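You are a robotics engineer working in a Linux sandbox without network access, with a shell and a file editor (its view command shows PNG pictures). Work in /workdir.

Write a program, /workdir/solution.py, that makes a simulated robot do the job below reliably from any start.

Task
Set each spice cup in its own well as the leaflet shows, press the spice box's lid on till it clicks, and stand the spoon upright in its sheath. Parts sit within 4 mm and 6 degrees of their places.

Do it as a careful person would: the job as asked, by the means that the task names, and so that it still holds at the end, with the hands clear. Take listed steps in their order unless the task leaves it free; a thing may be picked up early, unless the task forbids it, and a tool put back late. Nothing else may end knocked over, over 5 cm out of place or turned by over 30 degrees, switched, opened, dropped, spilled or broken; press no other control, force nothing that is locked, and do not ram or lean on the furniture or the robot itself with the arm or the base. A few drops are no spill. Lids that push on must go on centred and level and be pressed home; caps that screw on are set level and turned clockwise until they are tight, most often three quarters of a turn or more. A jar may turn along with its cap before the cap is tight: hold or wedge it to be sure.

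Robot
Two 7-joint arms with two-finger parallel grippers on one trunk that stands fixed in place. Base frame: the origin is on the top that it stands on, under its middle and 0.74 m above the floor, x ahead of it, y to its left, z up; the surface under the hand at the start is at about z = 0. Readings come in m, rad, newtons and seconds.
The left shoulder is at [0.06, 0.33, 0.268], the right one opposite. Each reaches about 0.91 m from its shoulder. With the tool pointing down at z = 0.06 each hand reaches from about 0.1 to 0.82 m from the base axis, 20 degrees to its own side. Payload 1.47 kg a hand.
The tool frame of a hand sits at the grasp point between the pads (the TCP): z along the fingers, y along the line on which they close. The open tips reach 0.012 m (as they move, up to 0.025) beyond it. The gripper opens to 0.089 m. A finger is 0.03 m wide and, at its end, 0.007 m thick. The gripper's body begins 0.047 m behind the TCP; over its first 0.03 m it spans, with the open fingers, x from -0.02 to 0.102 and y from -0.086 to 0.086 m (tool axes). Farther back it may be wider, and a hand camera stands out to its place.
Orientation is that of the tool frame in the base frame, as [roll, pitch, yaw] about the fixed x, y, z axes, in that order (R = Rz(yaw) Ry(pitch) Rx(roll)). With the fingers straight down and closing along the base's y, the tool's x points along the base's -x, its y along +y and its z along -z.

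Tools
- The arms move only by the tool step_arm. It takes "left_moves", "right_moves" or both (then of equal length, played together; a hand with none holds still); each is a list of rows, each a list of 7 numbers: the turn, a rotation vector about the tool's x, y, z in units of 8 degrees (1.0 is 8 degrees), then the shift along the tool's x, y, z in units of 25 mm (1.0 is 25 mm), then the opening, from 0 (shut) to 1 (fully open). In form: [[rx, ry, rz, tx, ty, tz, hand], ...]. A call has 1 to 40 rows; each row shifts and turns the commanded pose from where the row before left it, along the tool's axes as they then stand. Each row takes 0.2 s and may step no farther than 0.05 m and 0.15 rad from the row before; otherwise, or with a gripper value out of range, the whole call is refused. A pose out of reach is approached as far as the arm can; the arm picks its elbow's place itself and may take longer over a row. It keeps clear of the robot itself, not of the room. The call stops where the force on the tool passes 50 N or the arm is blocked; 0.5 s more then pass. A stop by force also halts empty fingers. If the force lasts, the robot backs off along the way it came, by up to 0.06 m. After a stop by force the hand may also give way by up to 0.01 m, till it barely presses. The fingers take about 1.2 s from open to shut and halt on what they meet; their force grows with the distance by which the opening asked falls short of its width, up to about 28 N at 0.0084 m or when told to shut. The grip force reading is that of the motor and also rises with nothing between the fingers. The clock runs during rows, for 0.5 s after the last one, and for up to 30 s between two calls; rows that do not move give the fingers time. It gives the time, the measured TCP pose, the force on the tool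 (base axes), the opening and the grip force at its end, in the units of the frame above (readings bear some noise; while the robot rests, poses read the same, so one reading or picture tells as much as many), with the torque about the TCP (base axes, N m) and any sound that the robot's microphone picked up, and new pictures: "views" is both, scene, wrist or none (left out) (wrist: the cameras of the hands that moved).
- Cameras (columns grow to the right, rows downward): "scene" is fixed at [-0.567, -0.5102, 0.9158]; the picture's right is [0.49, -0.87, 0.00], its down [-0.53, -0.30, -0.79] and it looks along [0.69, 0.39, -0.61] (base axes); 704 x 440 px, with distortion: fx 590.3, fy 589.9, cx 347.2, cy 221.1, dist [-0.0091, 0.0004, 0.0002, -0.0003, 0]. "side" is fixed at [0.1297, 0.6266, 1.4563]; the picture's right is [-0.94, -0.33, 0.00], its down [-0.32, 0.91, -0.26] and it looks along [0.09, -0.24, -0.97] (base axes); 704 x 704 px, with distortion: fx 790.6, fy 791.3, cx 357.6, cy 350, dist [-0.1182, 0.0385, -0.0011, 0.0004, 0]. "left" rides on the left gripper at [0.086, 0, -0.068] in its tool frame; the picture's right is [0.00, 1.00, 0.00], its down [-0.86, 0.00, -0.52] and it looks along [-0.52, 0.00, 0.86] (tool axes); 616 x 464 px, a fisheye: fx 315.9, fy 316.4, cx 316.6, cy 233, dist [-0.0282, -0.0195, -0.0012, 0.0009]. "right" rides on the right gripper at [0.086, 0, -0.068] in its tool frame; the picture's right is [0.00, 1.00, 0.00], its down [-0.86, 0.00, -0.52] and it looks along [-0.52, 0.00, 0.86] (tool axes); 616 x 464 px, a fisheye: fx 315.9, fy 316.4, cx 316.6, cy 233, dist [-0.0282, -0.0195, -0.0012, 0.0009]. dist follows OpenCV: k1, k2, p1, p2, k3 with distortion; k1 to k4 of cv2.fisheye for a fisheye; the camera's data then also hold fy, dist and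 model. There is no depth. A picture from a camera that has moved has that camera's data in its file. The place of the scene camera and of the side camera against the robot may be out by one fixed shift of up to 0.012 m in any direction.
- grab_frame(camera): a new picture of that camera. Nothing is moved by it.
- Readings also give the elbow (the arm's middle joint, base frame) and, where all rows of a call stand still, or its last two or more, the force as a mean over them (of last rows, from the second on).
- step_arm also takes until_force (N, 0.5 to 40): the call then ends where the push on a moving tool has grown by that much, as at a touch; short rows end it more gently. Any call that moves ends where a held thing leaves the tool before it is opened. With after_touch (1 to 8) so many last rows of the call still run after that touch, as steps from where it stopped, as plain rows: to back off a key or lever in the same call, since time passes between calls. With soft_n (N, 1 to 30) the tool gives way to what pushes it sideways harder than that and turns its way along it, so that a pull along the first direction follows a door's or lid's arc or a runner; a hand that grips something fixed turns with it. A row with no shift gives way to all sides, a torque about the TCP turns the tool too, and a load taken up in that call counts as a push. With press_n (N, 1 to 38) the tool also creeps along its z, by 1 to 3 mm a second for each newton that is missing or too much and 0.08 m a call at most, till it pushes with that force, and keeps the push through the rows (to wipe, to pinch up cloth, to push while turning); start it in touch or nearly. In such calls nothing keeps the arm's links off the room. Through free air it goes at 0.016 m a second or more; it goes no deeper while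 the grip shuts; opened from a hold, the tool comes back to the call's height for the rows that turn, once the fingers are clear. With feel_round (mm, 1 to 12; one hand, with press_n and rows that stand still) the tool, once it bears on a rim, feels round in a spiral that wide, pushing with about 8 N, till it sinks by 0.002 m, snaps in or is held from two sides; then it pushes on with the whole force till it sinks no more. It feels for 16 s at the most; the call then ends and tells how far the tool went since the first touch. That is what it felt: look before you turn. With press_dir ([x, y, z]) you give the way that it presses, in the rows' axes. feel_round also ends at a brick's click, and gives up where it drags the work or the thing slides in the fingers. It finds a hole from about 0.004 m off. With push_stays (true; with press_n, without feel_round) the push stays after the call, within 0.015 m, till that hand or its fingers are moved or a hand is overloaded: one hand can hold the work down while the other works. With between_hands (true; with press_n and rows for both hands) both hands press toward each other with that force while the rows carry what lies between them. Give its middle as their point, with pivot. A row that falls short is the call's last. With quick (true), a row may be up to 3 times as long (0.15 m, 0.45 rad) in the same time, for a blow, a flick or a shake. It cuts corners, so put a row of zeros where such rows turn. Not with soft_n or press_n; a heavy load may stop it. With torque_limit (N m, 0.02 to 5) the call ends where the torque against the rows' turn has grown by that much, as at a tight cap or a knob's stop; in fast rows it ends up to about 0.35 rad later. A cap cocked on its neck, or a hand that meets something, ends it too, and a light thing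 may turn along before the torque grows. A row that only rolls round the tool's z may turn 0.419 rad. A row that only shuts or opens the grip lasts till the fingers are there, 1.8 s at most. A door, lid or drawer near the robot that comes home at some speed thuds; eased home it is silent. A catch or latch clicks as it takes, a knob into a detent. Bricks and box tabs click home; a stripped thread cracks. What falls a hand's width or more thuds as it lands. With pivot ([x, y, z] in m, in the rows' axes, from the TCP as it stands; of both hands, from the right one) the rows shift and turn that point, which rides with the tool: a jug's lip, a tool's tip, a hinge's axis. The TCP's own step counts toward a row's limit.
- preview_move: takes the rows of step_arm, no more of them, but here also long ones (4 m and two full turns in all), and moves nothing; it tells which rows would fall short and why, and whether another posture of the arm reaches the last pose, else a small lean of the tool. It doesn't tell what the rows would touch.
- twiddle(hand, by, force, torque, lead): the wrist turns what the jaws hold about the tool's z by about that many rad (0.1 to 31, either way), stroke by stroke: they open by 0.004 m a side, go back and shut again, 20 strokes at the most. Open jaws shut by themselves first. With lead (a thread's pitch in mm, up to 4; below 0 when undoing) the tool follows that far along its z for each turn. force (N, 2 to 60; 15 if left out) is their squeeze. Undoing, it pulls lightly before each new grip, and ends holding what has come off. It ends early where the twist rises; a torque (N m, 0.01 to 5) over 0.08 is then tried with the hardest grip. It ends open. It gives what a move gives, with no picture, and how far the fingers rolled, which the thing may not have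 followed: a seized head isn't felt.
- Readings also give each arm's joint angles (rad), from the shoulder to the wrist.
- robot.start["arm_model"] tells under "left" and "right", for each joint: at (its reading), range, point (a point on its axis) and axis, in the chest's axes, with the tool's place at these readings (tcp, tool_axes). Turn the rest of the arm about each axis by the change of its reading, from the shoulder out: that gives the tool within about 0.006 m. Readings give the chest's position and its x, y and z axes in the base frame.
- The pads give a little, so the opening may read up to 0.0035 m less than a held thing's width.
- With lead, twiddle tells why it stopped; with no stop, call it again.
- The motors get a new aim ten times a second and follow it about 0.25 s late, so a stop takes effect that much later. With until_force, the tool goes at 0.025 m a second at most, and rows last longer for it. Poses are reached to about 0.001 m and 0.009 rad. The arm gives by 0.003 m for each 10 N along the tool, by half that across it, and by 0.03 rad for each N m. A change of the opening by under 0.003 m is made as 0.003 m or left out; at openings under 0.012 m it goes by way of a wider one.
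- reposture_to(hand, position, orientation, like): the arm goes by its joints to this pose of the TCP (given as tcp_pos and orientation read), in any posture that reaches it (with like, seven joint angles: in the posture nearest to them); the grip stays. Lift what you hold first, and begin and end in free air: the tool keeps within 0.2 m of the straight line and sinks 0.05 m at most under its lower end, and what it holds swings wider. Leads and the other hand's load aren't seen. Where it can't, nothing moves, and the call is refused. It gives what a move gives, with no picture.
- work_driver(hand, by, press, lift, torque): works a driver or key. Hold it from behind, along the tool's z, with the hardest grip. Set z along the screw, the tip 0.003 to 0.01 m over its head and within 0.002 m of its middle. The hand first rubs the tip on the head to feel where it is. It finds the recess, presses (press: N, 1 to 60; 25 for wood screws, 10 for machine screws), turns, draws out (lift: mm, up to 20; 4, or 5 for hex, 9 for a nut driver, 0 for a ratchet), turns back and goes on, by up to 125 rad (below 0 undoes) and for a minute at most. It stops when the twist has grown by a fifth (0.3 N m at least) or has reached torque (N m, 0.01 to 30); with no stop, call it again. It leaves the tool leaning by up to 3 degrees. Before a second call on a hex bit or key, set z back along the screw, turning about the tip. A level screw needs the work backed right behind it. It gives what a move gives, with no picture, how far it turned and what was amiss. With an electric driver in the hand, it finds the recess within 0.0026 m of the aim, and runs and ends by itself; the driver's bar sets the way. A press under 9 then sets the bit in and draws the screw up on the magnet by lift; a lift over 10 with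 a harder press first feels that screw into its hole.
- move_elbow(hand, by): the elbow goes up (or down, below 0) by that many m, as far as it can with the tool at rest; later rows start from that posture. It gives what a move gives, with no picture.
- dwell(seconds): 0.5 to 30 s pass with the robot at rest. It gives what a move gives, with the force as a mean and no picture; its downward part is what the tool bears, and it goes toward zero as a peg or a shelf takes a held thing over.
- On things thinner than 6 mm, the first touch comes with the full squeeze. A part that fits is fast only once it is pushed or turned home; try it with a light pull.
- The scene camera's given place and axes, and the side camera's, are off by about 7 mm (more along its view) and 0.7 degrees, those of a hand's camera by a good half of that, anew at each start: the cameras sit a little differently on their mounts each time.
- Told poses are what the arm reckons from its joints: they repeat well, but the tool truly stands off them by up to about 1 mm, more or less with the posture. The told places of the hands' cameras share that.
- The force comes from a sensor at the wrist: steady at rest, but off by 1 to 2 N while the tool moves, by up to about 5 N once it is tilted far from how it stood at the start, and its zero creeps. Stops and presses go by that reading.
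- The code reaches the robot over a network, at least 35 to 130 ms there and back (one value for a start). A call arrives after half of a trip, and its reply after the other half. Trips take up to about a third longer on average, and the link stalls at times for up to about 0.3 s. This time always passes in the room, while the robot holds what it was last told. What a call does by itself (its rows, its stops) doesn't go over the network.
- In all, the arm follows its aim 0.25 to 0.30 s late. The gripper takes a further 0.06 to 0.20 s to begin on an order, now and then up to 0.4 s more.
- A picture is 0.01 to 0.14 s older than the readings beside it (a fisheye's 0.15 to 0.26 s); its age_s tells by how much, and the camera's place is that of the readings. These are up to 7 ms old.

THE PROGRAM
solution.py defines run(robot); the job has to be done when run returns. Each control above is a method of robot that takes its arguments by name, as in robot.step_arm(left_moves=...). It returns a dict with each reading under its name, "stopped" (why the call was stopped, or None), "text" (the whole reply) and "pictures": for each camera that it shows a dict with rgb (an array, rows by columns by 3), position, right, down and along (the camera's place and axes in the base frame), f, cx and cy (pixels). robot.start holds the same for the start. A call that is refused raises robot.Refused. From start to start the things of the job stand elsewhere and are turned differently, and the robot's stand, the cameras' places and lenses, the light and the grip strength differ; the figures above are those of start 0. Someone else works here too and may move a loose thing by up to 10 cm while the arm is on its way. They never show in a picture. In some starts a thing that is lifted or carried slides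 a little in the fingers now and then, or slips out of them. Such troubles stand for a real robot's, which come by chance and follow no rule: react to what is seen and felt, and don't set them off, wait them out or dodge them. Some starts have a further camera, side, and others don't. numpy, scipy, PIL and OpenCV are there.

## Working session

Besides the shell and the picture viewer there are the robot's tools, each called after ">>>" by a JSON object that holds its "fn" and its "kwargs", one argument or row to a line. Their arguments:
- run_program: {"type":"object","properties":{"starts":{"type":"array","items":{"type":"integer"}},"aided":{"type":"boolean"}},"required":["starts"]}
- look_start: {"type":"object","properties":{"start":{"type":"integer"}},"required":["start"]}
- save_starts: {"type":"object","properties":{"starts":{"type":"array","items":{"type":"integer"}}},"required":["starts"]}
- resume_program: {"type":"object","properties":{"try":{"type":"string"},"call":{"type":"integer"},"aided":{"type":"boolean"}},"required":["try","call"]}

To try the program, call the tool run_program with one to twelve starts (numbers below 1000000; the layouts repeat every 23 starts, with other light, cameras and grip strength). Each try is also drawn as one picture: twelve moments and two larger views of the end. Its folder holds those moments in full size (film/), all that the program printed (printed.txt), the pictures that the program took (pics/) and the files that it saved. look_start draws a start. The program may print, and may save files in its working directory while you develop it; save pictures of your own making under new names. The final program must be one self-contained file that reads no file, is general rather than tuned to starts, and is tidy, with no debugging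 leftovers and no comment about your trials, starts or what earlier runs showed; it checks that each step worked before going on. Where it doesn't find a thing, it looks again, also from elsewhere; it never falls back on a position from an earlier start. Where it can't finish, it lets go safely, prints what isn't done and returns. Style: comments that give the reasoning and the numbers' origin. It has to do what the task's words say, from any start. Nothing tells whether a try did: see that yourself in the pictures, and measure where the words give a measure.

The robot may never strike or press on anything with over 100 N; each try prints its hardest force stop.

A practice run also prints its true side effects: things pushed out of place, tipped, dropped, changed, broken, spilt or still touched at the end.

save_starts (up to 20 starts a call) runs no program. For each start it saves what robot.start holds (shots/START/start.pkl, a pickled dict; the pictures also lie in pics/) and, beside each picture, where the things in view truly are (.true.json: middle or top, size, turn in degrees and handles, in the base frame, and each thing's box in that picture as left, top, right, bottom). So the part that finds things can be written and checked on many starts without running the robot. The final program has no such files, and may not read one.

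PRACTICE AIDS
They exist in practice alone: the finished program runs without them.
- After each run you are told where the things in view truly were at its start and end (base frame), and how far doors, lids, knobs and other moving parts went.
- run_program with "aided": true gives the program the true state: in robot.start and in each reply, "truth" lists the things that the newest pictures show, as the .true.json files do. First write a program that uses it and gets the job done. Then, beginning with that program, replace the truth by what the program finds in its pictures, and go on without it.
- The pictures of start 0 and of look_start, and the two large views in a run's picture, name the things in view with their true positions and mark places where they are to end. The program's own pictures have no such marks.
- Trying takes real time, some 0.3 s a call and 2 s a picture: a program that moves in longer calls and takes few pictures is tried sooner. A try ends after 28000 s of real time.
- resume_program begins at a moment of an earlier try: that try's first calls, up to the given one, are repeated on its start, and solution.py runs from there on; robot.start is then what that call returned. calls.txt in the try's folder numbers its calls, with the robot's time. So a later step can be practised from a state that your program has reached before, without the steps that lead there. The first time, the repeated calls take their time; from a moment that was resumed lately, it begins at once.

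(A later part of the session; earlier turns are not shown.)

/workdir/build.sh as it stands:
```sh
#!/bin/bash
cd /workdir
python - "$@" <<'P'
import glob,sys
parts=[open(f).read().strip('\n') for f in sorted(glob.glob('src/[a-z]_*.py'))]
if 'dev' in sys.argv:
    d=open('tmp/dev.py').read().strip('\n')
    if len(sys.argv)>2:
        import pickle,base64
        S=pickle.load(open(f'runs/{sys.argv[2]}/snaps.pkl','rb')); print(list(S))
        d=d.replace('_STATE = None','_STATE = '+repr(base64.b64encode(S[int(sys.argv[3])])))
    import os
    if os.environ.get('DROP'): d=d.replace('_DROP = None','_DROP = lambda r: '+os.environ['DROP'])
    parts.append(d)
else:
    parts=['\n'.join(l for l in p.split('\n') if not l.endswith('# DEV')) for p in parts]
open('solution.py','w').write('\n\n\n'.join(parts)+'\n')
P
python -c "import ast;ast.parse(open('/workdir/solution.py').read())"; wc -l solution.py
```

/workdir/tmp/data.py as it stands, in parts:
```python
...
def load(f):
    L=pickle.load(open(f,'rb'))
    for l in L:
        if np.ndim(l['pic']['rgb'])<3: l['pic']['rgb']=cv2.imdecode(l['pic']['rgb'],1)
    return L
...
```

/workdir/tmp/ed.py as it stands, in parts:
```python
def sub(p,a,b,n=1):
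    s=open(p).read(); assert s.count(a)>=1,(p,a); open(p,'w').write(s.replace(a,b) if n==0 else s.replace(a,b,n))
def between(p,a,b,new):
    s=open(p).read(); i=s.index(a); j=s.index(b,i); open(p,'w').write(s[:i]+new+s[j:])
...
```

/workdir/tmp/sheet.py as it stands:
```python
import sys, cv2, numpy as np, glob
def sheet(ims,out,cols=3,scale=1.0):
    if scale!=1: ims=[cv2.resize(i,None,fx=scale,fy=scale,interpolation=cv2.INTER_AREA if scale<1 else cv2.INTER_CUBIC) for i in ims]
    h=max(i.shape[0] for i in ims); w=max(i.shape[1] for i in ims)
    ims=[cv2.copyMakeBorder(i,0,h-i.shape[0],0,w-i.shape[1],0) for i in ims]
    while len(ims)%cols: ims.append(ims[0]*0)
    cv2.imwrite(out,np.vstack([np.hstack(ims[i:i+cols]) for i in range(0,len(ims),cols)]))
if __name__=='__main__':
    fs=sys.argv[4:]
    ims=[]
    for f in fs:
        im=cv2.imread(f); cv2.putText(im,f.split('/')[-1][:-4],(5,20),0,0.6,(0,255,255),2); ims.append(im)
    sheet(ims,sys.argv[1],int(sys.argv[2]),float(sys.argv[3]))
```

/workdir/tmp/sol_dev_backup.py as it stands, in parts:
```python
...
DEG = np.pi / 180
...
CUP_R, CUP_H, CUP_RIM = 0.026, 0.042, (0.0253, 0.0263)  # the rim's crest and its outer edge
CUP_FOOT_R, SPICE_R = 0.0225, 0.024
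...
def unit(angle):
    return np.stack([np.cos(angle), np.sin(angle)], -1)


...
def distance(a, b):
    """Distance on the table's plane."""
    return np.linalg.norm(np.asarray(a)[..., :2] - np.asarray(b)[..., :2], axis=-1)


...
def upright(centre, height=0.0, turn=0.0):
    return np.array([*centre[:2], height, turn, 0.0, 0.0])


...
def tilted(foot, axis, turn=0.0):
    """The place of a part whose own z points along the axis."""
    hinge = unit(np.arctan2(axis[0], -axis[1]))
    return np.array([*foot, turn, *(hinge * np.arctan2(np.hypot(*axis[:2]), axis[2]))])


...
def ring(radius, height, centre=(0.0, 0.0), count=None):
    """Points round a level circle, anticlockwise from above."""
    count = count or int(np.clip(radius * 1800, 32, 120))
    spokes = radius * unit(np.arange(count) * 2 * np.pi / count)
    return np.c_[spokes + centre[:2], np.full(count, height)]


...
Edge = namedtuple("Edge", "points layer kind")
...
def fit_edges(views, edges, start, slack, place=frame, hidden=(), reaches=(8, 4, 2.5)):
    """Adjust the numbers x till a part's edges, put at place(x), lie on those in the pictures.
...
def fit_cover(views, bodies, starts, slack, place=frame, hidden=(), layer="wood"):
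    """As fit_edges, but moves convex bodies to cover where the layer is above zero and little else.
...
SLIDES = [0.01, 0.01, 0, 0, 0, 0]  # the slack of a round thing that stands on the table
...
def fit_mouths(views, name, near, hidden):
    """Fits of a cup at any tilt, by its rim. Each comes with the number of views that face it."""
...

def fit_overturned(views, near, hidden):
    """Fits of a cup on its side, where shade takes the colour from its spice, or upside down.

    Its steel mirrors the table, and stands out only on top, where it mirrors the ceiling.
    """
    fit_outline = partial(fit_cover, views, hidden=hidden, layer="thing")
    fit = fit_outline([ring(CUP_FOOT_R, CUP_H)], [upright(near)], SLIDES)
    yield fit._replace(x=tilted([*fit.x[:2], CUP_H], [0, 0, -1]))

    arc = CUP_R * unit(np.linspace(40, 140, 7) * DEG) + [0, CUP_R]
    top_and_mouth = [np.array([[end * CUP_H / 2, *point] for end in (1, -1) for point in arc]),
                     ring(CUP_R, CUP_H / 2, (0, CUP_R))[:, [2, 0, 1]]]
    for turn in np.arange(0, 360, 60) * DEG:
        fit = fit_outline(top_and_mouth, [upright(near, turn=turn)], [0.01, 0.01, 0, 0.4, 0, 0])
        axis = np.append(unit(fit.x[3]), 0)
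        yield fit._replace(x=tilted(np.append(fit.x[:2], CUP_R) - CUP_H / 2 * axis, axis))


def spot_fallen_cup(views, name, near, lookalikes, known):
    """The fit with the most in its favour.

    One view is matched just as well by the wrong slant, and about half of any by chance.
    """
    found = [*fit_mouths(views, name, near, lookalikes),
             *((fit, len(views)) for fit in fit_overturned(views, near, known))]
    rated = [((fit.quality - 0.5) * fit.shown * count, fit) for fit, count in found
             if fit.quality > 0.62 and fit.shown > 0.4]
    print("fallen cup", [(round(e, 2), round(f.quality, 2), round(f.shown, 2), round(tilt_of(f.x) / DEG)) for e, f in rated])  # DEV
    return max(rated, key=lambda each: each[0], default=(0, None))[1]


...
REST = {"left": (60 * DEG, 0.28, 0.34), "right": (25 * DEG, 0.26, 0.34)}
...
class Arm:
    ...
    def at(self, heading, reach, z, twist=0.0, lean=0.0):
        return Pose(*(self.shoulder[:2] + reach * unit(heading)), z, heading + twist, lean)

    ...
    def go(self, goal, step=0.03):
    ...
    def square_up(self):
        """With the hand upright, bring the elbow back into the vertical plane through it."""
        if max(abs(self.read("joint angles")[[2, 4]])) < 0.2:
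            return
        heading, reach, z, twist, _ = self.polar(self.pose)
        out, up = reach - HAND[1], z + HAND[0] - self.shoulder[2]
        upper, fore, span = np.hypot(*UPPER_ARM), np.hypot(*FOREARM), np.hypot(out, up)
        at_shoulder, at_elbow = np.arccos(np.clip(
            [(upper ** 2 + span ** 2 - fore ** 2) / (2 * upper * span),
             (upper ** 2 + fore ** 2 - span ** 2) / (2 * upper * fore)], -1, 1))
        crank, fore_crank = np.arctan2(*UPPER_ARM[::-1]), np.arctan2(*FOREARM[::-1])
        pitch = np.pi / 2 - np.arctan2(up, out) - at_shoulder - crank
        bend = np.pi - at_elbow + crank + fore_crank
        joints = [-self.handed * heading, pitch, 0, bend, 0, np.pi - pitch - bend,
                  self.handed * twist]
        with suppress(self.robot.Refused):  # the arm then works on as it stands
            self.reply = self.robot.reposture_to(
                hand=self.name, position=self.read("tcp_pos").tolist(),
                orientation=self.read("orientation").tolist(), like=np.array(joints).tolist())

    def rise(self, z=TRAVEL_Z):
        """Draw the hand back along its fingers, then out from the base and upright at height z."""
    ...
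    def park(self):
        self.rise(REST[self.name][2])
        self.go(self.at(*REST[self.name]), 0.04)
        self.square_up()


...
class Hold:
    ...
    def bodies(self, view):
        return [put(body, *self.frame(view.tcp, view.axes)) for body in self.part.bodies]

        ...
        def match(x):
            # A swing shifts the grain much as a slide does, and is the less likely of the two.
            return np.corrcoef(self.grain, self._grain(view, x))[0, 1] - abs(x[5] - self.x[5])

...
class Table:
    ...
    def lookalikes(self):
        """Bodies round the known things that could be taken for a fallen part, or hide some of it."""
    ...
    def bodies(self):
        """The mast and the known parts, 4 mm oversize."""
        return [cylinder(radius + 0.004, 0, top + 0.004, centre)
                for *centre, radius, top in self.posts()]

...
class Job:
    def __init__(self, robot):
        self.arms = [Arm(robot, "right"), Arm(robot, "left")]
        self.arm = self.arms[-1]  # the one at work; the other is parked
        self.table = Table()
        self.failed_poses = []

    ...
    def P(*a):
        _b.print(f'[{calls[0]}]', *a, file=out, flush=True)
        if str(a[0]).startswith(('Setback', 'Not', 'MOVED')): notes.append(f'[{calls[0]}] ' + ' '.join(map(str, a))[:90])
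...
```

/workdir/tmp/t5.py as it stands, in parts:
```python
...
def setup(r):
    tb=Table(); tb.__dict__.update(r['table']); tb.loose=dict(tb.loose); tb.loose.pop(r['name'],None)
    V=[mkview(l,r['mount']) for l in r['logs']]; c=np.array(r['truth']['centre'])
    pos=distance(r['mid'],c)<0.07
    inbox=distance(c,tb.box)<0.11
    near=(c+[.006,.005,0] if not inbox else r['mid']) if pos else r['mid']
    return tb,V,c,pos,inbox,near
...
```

>>> {"fn": "run_program", "kwargs": {
  "starts": [108],
  "aided": true
}}

```text
start 108: the program ran to its end; ended at 56 s after 21 calls; force stops 0; side effects: none; picture: runs/030_start108/film.png
truly, at the start (base frame, m): spice box middle [0.391, 0.103, 0.02], turned 135.0 degrees; salt cup middle [0.359, 0.357, 0.021], turned 127.0 degrees; turmeric cup middle [0.234, 0.184, 0.021], turned 146.0 degrees; chilli cup middle [0.225, 0.303, 0.021], turned -79.0 degrees; cardamom cup middle [0.395, 0.431, 0.021], turned -148.0 degrees; mustard seed cup middle [0.299, -0.094, 0.021], turned -135.0 degrees; coriander cup middle [0.074, 0.138, 0.021], turned 98.0 degrees; cumin cup middle [0.211, -0.043, 0.021], turned -52.0 degrees; spice spoon middle [0.687, 0.429, 0.055], turned -137.0 degrees; spice box lid middle [0.598, 0.3, 0.027], turned -135.0 degrees; leaflet middle [0.585, -0.033, 0.133], turned -134.0 degrees
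truly, at the end (base frame, m): spice box middle [0.391, 0.103, 0.02], turned 135.0 degrees; salt cup middle [0.359, 0.357, 0.021], turned 127.0 degrees; turmeric cup middle [0.234, 0.184, 0.021], turned 146.0 degrees; chilli cup middle [0.225, 0.303, 0.021], turned -79.0 degrees; cardamom cup middle [0.395, 0.431, 0.021], turned -148.0 degrees; mustard seed cup middle [0.299, -0.094, 0.021], turned -135.0 degrees; coriander cup middle [0.074, 0.138, 0.021], turned 98.0 degrees; cumin cup middle [0.211, -0.043, 0.021], turned -52.0 degrees; spice spoon middle [0.687, 0.429, 0.055], turned -137.0 degrees; spice box lid middle [0.598, 0.3, 0.027], turned -135.0 degrees; leaflet middle [0.585, -0.033, 0.133], turned -134.0 degrees
go [0.82, -0.78, -0.23, 2.34, -0.17, 1.56, -2.06] [-0.047 -0.462  0.512] [ 0.2956 -0.2197  0.3402] 17.3 None
  elbow [0.57, -0.75, -0.08, 2.35, -0.06, 1.54, -2.19] [-0.0738 -0.421   0.5179] [ 0.2955 -0.2197  0.3398] 18.4 None
go [0.61, -0.05, -0.11, 1.78, -0.01, 1.42, -2.26] [ 0.0939 -0.3129  0.5628] [ 0.4674 -0.11    0.3392] 20.2 None
  elbow [0.61, -0.05, -0.11, 1.78, -0.01, 1.42, -2.26] [ 0.0931 -0.314   0.5629] [ 0.467  -0.1101  0.3398] 21.2 None
go [0.74, 0.28, -0.05, 1.37, 0.02, 1.5, -0.8] [ 0.1581 -0.2439  0.536 ] [0.4828 0.0263 0.3401] 24.1 None
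  elbow [0.74, 0.28, -0.05, 1.37, 0.02, 1.5, -0.8] [ 0.1581 -0.2439  0.536 ] [0.4827 0.0261 0.3401] 25.1 None
go [0.54, -0.76, -0.07, 2.35, -0.04, 1.54, 0.06] [-0.078  -0.4171  0.5171] [ 0.295  -0.2197  0.3383] 27.7 None
  elbow [0.55, -0.76, -0.07, 2.35, -0.04, 1.54, 0.06] [-0.0773 -0.417   0.5169] [ 0.2954 -0.2194  0.3384] 28.6 None
go [0.23, -0.3, 0.62, 2.08, 0.18, 1.32, 2.12] [ 0.0079 -0.3112  0.56  ] [ 2.992e-01 -2.000e-04  2.999e-01] 32.3 None
  elbow [0.23, -0.3, 0.62, 2.08, 0.18, 1.32, 2.12] [ 0.0079 -0.3112  0.56  ] [ 0.2992 -0.0003  0.2996] 33.2 None
go [1.26, -0.72, -0.21, 2.72, -0.16, 1.13, -2.48] [ 0.0227 -0.4809  0.522 ] [ 0.2002 -0.1     0.2003] 43.0 None
  elbow [1.26, -0.72, -0.21, 2.72, -0.16, 1.13, -2.47] [ 0.0219 -0.4809  0.5219] [ 0.2003 -0.0999  0.2005] 44.0 None
go [0.08, -1.01, 0.78, 2.67, 0.65, 1.37, 2.0] [-0.1699 -0.3101  0.456 ] [ 0.1999 -0.0998  0.2   ] 54.0 None
  elbow [0.76, -0.72, 0.24, 2.71, 0.17, 1.14, 2.46] [-0.06   -0.4268  0.5219] [ 0.1998 -0.1003  0.2001] 55.5 None
time: 55.5
left_tcp_pos: [0.1561, 0.5932, 0.3991]
left_orientation: [3.138, -0.003, 1.218]
left_force: [0.2, 0.0, -0.1]
left_torque: [0.0, 0.02, 0.0]
left_grip_width: 0.0887
left_gripper_force: 0.0
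left_joint angles: [-1.082, -0.634, -0.087, 2.105, -0.049, 1.665, 0.061]
left_elbow: [-0.006, 0.2161, 0.5349]
right_tcp_pos: [0.1998, -0.1003, 0.2001]
right_orientation: [3.138, -0.003, -1.588]
right_fo
```

```bash
cd /workdir/tmp; cat > dev_fk.py <<'E'
import pickle,glob,re,numpy as np
from scipy.spatial.transform import Rotation as R
S=pickle.load(open(sorted(glob.glob('/workdir/shots/*/start.pkl'))[0],'rb'))
def fk(h,J):
    m=S['arm_model'][h]; p=np.array(m['tcp'],float)
    for i in reversed(range(7)):
        a=np.array(m['axis'][i]);q=np.array(m['point'][i]); p=q+R.from_rotvec(a*(J[i]-m['at'][i])).apply(p-q)
    return p
if __name__=='__main__':
    rows=[]
    for f in sorted(glob.glob('/workdir/runs/029_*/out.txt')):
        last={}
        for l in open(f):
            a=re.match(r'\[(\d+)\]    (\S+) (\w) t=.*J=(\[[^]]*\])',l)
            if not a: continue
            h={'l':'left','r':'right'}[a.group(3)]; J=np.array(eval(a.group(4)))
            if a.group(2).endswith('square_up') and h in last:
                A,B=last[h],J; P=np.array([fk(h,A+(B-A)*t) for t in np.linspace(0,1,11)])
                d=P-np.linspace(P[0],P[-1],11); rows.append((abs(A[2]),A[1],np.linalg.norm(d[:,:2],axis=1).max(),d[:,2].min()))
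            last[h]=J
    rows=np.array(rows)
    for lo,hi in ((0,.35),(.35,.55),(.55,.75),(.75,1.05),(1.05,1.6),(1.6,4)):
        k=(rows[:,0]>=lo)&(rows[:,0]<hi)
        if k.any(): print(lo,hi,k.sum(),rows[k,2].mean().round(3),rows[k,2].max().round(3),rows[k,3].min().round(3))
E
python dev_fk.py
```

```text
0 0.35 53 0.001 0.004 -0.002
0.35 0.55 52 0.003 0.01 -0.008
0.55 0.75 23 0.008 0.018 -0.009
0.75 1.05 6 0.005 0.008 0.0
1.6 4 2 0.02 0.038 -0.205
```

```bash
cd /workdir/tmp; cat mkfallen.py; cat t5.py; cat data.py | head -30
```

```text
# dataset of look_round view sets with truth and table state
from lib import *
import zlib,os,re
out=[]
for d in sorted(glob.glob('/workdir/runs/0[1-9]*')):
    run=os.path.basename(d)
    if run<'019' or not os.path.exists(d+'/snaps.pkl'): continue
    txt=open(d+'/out.txt').read()
    ends=[int(x) for x in re.findall(r'^\[(\d+)\] (?:fallen|lying) cup',txt,re.M)]
    if not ends: continue
    L=load(d+'/log.pkl')
    S={c:pickle.loads(zlib.decompress(b)) for c,b in pickle.load(open(d+'/snaps.pkl','rb')).items()}
    T={}; cur=[]; seen={}
    for l in L:
        for t in l['truth'] or []: T[t['name']]=t
        if 'look_round' in l['tag']: cur.append(l)
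        else: cur=[]
        if l['call'] in ends and cur:
            s=S[max(c for c in S if c<l['call'])]
            if s['table']['box'] is None or not 2<=s['index']<=8: cur=[]; continue
            name=list(WELLS)[s['index']-2]; t=T.get(name+' cup')
            if t:
                mid=np.mean([x['state'][x['cam']+'_tcp_pos'] for x in cur],0)
                key=(name,tuple(np.round(t['centre'],2)),bool(distance(mid,t['centre'])<0.07))
                seen[key]=seen.get(key,0)+1
                if seen[key]<=(2 if key[2] else 1):
                    out.append(dict(run=run,call=l['call'],name=name,truth=t,mid=mid,table=s['table'],mount=s['mounts'][l['cam']=='left'],logs=[dict(x,truth=None) for x in cur]))
            cur=[]
pickle.dump(out,open('/workdir/tmp/fallen.pkl','wb')); print(len(out))
from lib import *
import sys,time,builtins
from multiprocessing import Pool
_p=print
import lib; lib.print=lambda *a: None
DS=pickle.load(open('fallen.pkl','rb'))
def setup(r):
    tb=Table(); tb.__dict__.update(r['table']); tb.loose=dict(tb.loose); tb.loose.pop(r['name'],None)
    V=[mkview(l,r['mount']) for l in r['logs']]; c=np.array(r['truth']['centre'])
    pos=distance(r['mid'],c)<0.07
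    inbox=distance(c,tb.box)<0.11
    near=(c+[.006,.005,0] if not inbox else r['mid']) if pos else r['mid']
    return tb,V,c,pos,inbox,near
def one(i):
    r=DS[i]; tb,V,c,pos,inbox,near=setup(r); t0=time.process_time()
    def show(f): return (round(float(f.quality),2),round(float(f.shown),2),round(tilt_of(f.x)/DEG),round(float(np.linalg.norm(put(np.array([0,0,.021]),*frame(f.x))-c)*1e3)))
    M=list(fit_mouths(V,r['name'],near,tb.lookalikes())); t1=time.process_time()
    f=spot_fallen_cup(V,r['name'],near,tb.lookalikes(),tb.bodies())
    ok=f is not None and show(f)[3]<6 and abs(show(f)[2]-r['truth'].get('tilt',0))<12
    ev=lambda m,n:(round(float((m.quality-.5)*m.shown*n),2),n,*show(m)); good=[ev(*m) for m in M if show(m[0])[3]<6]; bad=[ev(*m) for m in M if show(m[0])[3]>=6]
    return ('ok  ' if ok else 'none' if f is None else 'BAD '),pos,f"{i} {r['run']} {r['call']} {r['name'][:5]} t{r['truth'].get('tilt',0)} {'box' if inbox else ''} {'' if pos else 'NEG'} -> {f and show(f)} good {max(good,default=None)} bad {max(bad,default=None)} n{len(M)} {t1-t0:.1f}s"
if __name__=='__main__':
    idx=[int(a) for a in sys.argv[1:] if a.isdigit()] or range(len(DS))
    R=Pool(2).map(one,idx)
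    for s,pos,l in R:
        if 'all' in sys.argv or (s!='ok  ' if pos else s=='BAD '): _p(s,l)
    _p(sum(s=='ok  ' for s,p,l in R if p),'of',sum(p for s,p,l in R), 'neg',sum(not p for s,p,l in R))
import pickle,glob,numpy as np,cv2
def load(f):
    L=pickle.load(open(f,'rb'))
    for l in L:
        if np.ndim(l['pic']['rgb'])<3: l['pic']['rgb']=cv2.imdecode(l['pic']['rgb'],1)
    return L
def logs(pat='007_*'):
    for f in sorted(glob.glob(f'/workdir/runs/{pat}/log.pkl')):
        yield f.split('/')[-2],load(f)
def truth(L):
    T={}
    for l in L:
        for t in l['truth'] or []: T[t['name']]=t
    return T
def boxtrue(T):
    B=T['spice box']; y=np.radians(B['yaw']); return np.r_[np.array(B['centre'][:2])-0.0148*np.array([np.cos(y),np.sin(y)]),0,y,0,0]
```

```bash
cd /workdir/tmp; cp fallen.pkl fallen_old.pkl; python mkfallen.py; python - <<'E'
import pickle,numpy as np
DS=pickle.load(open('fallen.pkl','rb'))
for i,r in enumerate(DS):
    t=r['truth']
    if r['run'].startswith('029') or t.get('tilt',0)>120: print(i,r['run'],r['call'],r['name'],{k:t[k] for k in t if k in('centre','tilt','foot_top_z')},r['mid'].round(3),len(r['logs']))
E
nproc
```

```text
67
4 020_start2 271 cardamom {'centre': [0.752, 0.469, 0.021], 'tilt': 180, 'foot_top_z': [0.0, 0.042]} [0.325 0.245 0.15 ] 4
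5 020_start2 288 cardamom {'centre': [0.752, 0.469, 0.021], 'tilt': 180, 'foot_top_z': [0.0, 0.042]} [0.736 0.472 0.15 ] 4
6 020_start3 69 salt {'centre': [0.591, 0.569, 0.021], 'tilt': 180, 'foot_top_z': [0.0, 0.042]} [0.584 0.574 0.15 ] 4
7 020_start3 79 salt {'centre': [0.591, 0.569, 0.021], 'tilt': 180, 'foot_top_z': [0.0, 0.042]} [0.641 0.519 0.15 ] 4
8 020_start3 87 salt {'centre': [0.591, 0.569, 0.021], 'tilt': 180, 'foot_top_z': [0.0, 0.042]} [0.58  0.599 0.15 ] 4
14 020_start3 376 cardamom {'centre': [0.211, 0.138, 0.021], 'tilt': 180, 'foot_top_z': [0.0, 0.042]} [0.22  0.119 0.15 ] 4
15 020_start3 385 cardamom {'centre': [0.211, 0.138, 0.021], 'tilt': 180, 'foot_top_z': [0.0, 0.042]} [0.306 0.242 0.15 ] 4
16 020_start3 427 cardamom {'centre': [0.211, 0.138, 0.021], 'tilt': 180, 'foot_top_z': [0.0, 0.042]} [0.223 0.127 0.15 ] 4
58 029_start102 135 turmeric {'centre': [0.195, 0.143, 0.026], 'tilt': 88, 'foot_top_z': [-0.007, 0.058]} [0.217 0.127 0.15 ] 4
59 029_start102 144 turmeric {'centre': [0.195, 0.143, 0.026], 'tilt': 88, 'foot_top_z': [-0.007, 0.058]} [0.219 0.13  0.15 ] 4
60 029_start108 191 mustard seed {'centre': [0.402, -0.036, 0.021], 'tilt': 180, 'foot_top_z': [0.0, 0.042]} [ 0.408 -0.03   0.225] 4
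61 029_start108 213 mustard seed {'centre': [0.402, -0.036, 0.021], 'tilt': 180, 'foot_top_z': [0.0, 0.042]} [ 0.366 -0.018  0.188] 4
62 029_start108 229 mustard seed {'centre': [0.402, -0.036, 0.021], 'tilt': 180, 'foot_top_z': [0.0, 0.042]} [0.398 0.107 0.15 ] 4
63 029_start111 108 salt {'centre': [0.416, 0.343, 0.026], 'tilt': 88, 'foot_top_z': [-0.011, 0.062]} [0.416 0.343 0.15 ] 4
64 029_start111 117 salt {'centre': [0.416, 0.343, 0.026], 'tilt': 88, 'foot_top_z': [-0.011, 0.062]} [0.425 0.338 0.15 ] 4
65 029_start111 148 salt {'centre': [0.337, 0.33, 0.026], 'tilt': 88, 'foot_top_z': [-0.011, 0.062]} [0.341 0.331 0.15 ] 4
66 029_start111 157 salt {'centre': [0.337, 0.33, 0.026], 'tilt': 88, 'foot_top_z': [-0.011, 0.062]} [0.341 0.32  0.15 ] 4
2
```

```bash
cd /workdir/tmp; cat > t6.py <<'E'
from t5 import *
import lib
def one(i):
    r=DS[i]; tb,V,c,pos,inbox,near=setup(r); out=[]
    for R,lay,kind in ((CUP_FOOT_R,'white','fall'),(CUP_FOOT_R,'grey','step'),(0.0235,'white','fall'),(0.0215,'white','fall')):
        f=fit_edges(V,[Edge(ring(R,CUP_H),lay,kind)],upright(near),SLIDES,hidden=tb.lookalikes(),reaches=(12,6,3,2.5))
        out.append((round(float(f.quality),2),round(float(f.shown),2),round(float(distance(f.x,c)*1e3),1)))
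    f=next(fit_overturned(V,near,tb.bodies()))
    return f"{i} t{r['truth'].get('tilt',0)} {'box' if inbox else ''} {'' if pos else 'NEG'} {out} cover {f.quality:.2f} {f.shown:.2f}"
if __name__=='__main__':
    R=Pool(2).map(one,range(len(DS)))
    for l in R:
        if 't180' in l or max(x[0] for x in eval(l[l.index('['):l.index(']')+1]))>0.42: print(l)
E
python t6.py
```

```text
4 t180  NEG [(0.13, 1.0, 488.4), (0.23, 1.0, 484.4), (0.11, 1.0, 486.6), (0.14, 1.0, 488.2)] cover 0.00 0.00
5 t180   [(0.95, 1.0, 0.5), (0.94, 1.0, 0.5), (0.45, 1.0, 2.3), (0.55, 1.0, 1.1)] cover 0.96 1.00
6 t180   [(0.84, 1.0, 1.0), (0.84, 1.0, 1.0), (0.45, 1.0, 2.5), (0.51, 1.0, 1.4)] cover 0.88 1.00
7 t180  NEG [(0.03, 1.0, 73.8), (0.04, 1.0, 74.1), (0.03, 1.0, 74.7), (0.04, 1.0, 73.2)] cover 0.00 1.00
8 t180   [(0.89, 1.0, 1.0), (0.86, 1.0, 1.0), (0.47, 1.0, 1.3), (0.57, 1.0, 0.8)] cover 0.91 1.00
14 t180   [(0.85, 1.0, 0.1), (0.85, 1.0, 0.1), (0.45, 1.0, 1.5), (0.57, 1.0, 0.7)] cover 0.90 1.00
15 t180  NEG [(0.04, 1.0, 143.5), (0.11, 1.0, 140.5), (0.04, 1.0, 142.6), (0.05, 1.0, 144.3)] cover 0.00 0.00
16 t180   [(0.91, 1.0, 0.2), (0.91, 1.0, 0.2), (0.46, 1.0, 1.7), (0.57, 1.0, 0.8)] cover 0.86 1.00
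17 t0  NEG [(0.88, 1.0, 69.5), (0.91, 1.0, 69.5), (0.42, 1.0, 70.5), (0.45, 1.0, 69.7)] cover 0.91 1.00
25 t0  NEG [(0.9, 1.0, 117.9), (0.87, 1.0, 117.9), (0.45, 1.0, 116.6), (0.49, 1.0, 118.5)] cover 0.84 1.00
37 t0  NEG [(0.96, 1.0, 183.3), (0.94, 1.0, 183.3), (0.42, 1.0, 181.9), (0.6, 1.0, 183.8)] cover 0.91 1.00
41 t0 box  [(0.32, 0.97, 6.1), (0.5, 0.96, 1.0), (0.54, 0.96, 0.3), (0.26, 0.97, 7.0)] cover 0.00 0.00
45 t0 box  [(0.29, 0.22, 29.8), (0.36, 0.42, 29.4), (0.36, 0.2, 30.1), (0.45, 0.19, 29.8)] cover 0.00 0.00
49 t0 box  [(0.38, 0.29, 2.9), (0.46, 0.42, 6.3), (0.41, 0.27, 3.7), (0.36, 0.31, 1.0)] cover 0.09 0.04
60 t180   [(0.76, 1.0, 0.3), (0.83, 1.0, 0.4), (0.48, 1.0, 1.2), (0.53, 1.0, 1.1)] cover 0.31 0.93
61 t180   [(0.82, 1.0, 0.4), (0.86, 1.0, 0.4), (0.49, 1.0, 1.7), (0.52, 1.0, 0.9)] cover 0.36 0.87
62 t180  NEG [(0.58, 0.15, 137.3), (0.34, 0.37, 144.9), (0.46, 0.15, 136.2), (0.45, 0.14, 138.8)] cover 0.00 0.00
```

```bash
cd /workdir; PYTHONPATH=tmp python - <<'E'
from ed import *
between(C,'def fit_overturned(','def spot_fallen_cup(','''def fit_upside_down(views, near, hidden):
    fit = fit_edges(views, [Edge(ring(CUP_FOOT_R, CUP_H), "grey", "step")], upright(near), SLIDES,
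                    hidden=hidden, reaches=(12, 6, 3, 2.5))
    return fit._replace(x=tilted([*fit.x[:2], CUP_H], [0, 0, -1]))


def fit_lying(views, near, hidden):
    """Fits of a cup on its side by its outline, for when its mouth is in shade or out of sight.

    Its steel mirrors the table, and stands out only on top, where it mirrors the ceiling.
    """
    arc = CUP_R * unit(np.linspace(40, 140, 7) * DEG) + [0, CUP_R]
    top_and_mouth = [np.array([[end * CUP_H / 2, *point] for end in (1, -1) for point in arc]),
                     ring(CUP_R, CUP_H / 2, (0, CUP_R))[:, [2, 0, 1]]]
    for turn in np.arange(0, 360, 60) * DEG:
        fit = fit_cover(views, top_and_mouth, [upright(near, turn=turn)],
                        [0.01, 0.01, 0, 0.4, 0, 0], hidden=hidden, layer="thing")
        axis = np.append(unit(fit.x[3]), 0)
        yield fit._replace(x=tilted(np.append(fit.x[:2], CUP_R) - CUP_H / 2 * axis, axis))


''')
sub(C,'''    found = [*fit_mouths(views, name, near, lookalikes),
             *((fit, len(views)) for fit in fit_overturned(views, near, known))]
''','''    overturned = [fit_upside_down(views, near, lookalikes), *fit_lying(views, near, known)]
    found = [*fit_mouths(views, name, near, lookalikes), *((fit, len(views)) for fit in overturned)]
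''')
sub(D,'''        self.rise(REST[self.name][2])
        self.go(self.at(*REST[self.name]), 0.04)
''','''        self.rise(REST[self.name][2])
        self.square_up()
        self.go(self.at(*REST[self.name]), 0.04)
''')
sub(D,'''        """With the hand upright, bring the elbow back into the vertical plane through it."""
''','''        """Bring the elbow back into the vertical plane through the hand.

        It drifts out of that as the hand turns, and the upper arm may then flip right round.
        """
''')
sub(J,'''        arm = self.arm
        rooms = [self''','''        arm = self.arm
        arm.square_up()
        rooms = [self''')
E
cat tmp/ed.py; cd tmp; python t5.py; cd ..; grep STEP runs/029_start108/out.txt | tr '\n' ' '; ./build.sh dev 029_start108 173
```

```text
def sub(p,a,b,n=1):
    s=open(p).read(); assert s.count(a)>=1,(p,a); open(p,'w').write(s.replace(a,b) if n==0 else s.replace(a,b,n))
def between(p,a,b,new):
    s=open(p).read(); i=s.index(a); j=s.index(b,i); open(p,'w').write(s[:i]+new+s[j:])
H,V,C,D,T,J=['/workdir/src/'+n+'.py' for n in 'a_head b_view c_find d_arm e_table f_job'.split()]
BAD  0 019_start18 296 coria t0 box NEG -> (1.0, 0.96, 60, 226) good None bad (0.48, 1, 1.0, 0.96, 60, 226) n1 0.1s
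BAD  7 020_start3 79 salt t180  NEG -> (0.66, 0.97, 90, 5) good (-0.24, 4, 0.44, 0.96, 10, 4) bad (0.5, 1, 1.0, 1.0, 106, 64) n18 1.9s
BAD  11 020_start3 228 turme t0  NEG -> (0.66, 0.93, 90, 129) good None bad (0.13, 2, 0.56, 1.0, 76, 103) n18 1.6s
BAD  17 020_start5 69 salt t0  NEG -> (0.91, 1.0, 180, 69) good None bad (0.5, 1, 1.0, 1.0, 83, 42) n30 2.6s
none 18 020_start5 79 salt t0   -> None good None bad (0.23, 2, 0.62, 1.0, 65, 74) n22 2.3s
BAD  19 020_start5 121 salt t0   -> (1.0, 1.0, 86, 109) good None bad (0.5, 1, 1.0, 1.0, 86, 109) n29 2.5s
BAD  25 021_start5 69 salt t0  NEG -> (0.87, 1.0, 180, 118) good None bad (0.5, 1, 1.0, 1.0, 83, 166) n37 3.3s
BAD  36 028_start14 155 turme t90 box  -> (0.82, 0.72, 121, 39) good None bad (0.23, 1, 0.82, 0.72, 121, 39) n38 3.2s
BAD  37 028_start15 242 cumin t0  NEG -> (0.94, 1.0, 180, 183) good None bad (0.5, 1, 1.0, 1.0, 80, 231) n21 2.0s
48 of 51 neg 16
[0] STEP 1 [44] STEP 2 [68] STEP 3 [75] STEP 3 [110] STEP 3 [136] STEP 4 [157] STEP 5 [173] STEP 5 [276] STEP 5 [380] STEP 5 [411] STEP 5 [413] STEP 5 [0, 44, 68, 75, 110, 136, 157, 173, 276, 380, 411, 413]
1837 solution.py
```

>>> {"fn": "resume_program", "kwargs": {
  "try": "029_start108",
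  "call": 173,
  "aided": true
}}

```text
start 108: the program ran to its end; ended at 609 s after 145 calls; force stops 5, the hardest at 86 N; side effects: sp mustard is still touched; picture: runs/031_start108/film.png
truly, at the start (base frame, m): spice box middle [0.391, 0.103, 0.02], turned 135.0 degrees; salt cup middle [0.359, 0.357, 0.021], turned 127.0 degrees; turmeric cup middle [0.234, 0.184, 0.021], turned 146.0 degrees; chilli cup middle [0.225, 0.303, 0.021], turned -79.0 degrees; cardamom cup middle [0.395, 0.431, 0.021], turned -148.0 degrees; mustard seed cup middle [0.299, -0.094, 0.021], turned -135.0 degrees; coriander cup middle [0.074, 0.138, 0.021], turned 98.0 degrees; cumin cup middle [0.211, -0.043, 0.021], turned -52.0 degrees; spice spoon middle [0.687, 0.429, 0.055], turned -137.0 degrees; spice box lid middle [0.598, 0.3, 0.027], turned -135.0 degrees; leaflet middle [0.585, -0.033, 0.133], turned -134.0 degrees
truly, at the end (base frame, m): spice box middle [0.391, 0.103, 0.02], turned 135.0 degrees; salt cup middle [0.403, 0.092, 0.025], turned 99.0 degrees; turmeric cup middle [0.356, 0.137, 0.025], turned 112.0 degrees; chilli cup middle [0.339, 0.076, 0.025], turned -77.0 degrees; cardamom cup middle [0.395, 0.431, 0.021], turned -148.0 degrees; mustard seed cup middle [0.274, -0.333, 0.26], turned -144.0 degrees; coriander cup middle [0.074, 0.138, 0.021], turned 98.0 degrees; cumin cup middle [0.211, -0.043, 0.021], turned -52.0 degrees; spice spoon middle [0.687, 0.429, 0.055], turned -137.0 degrees; spice box lid middle [0.598, 0.3, 0.027], turned -135.0 degrees; leaflet middle [0.521, -0.05, 0.152], turned -110.0 degrees
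cpu 23 [313] Not done: setting the mustard seed in its well; settin 6 setbacks
```

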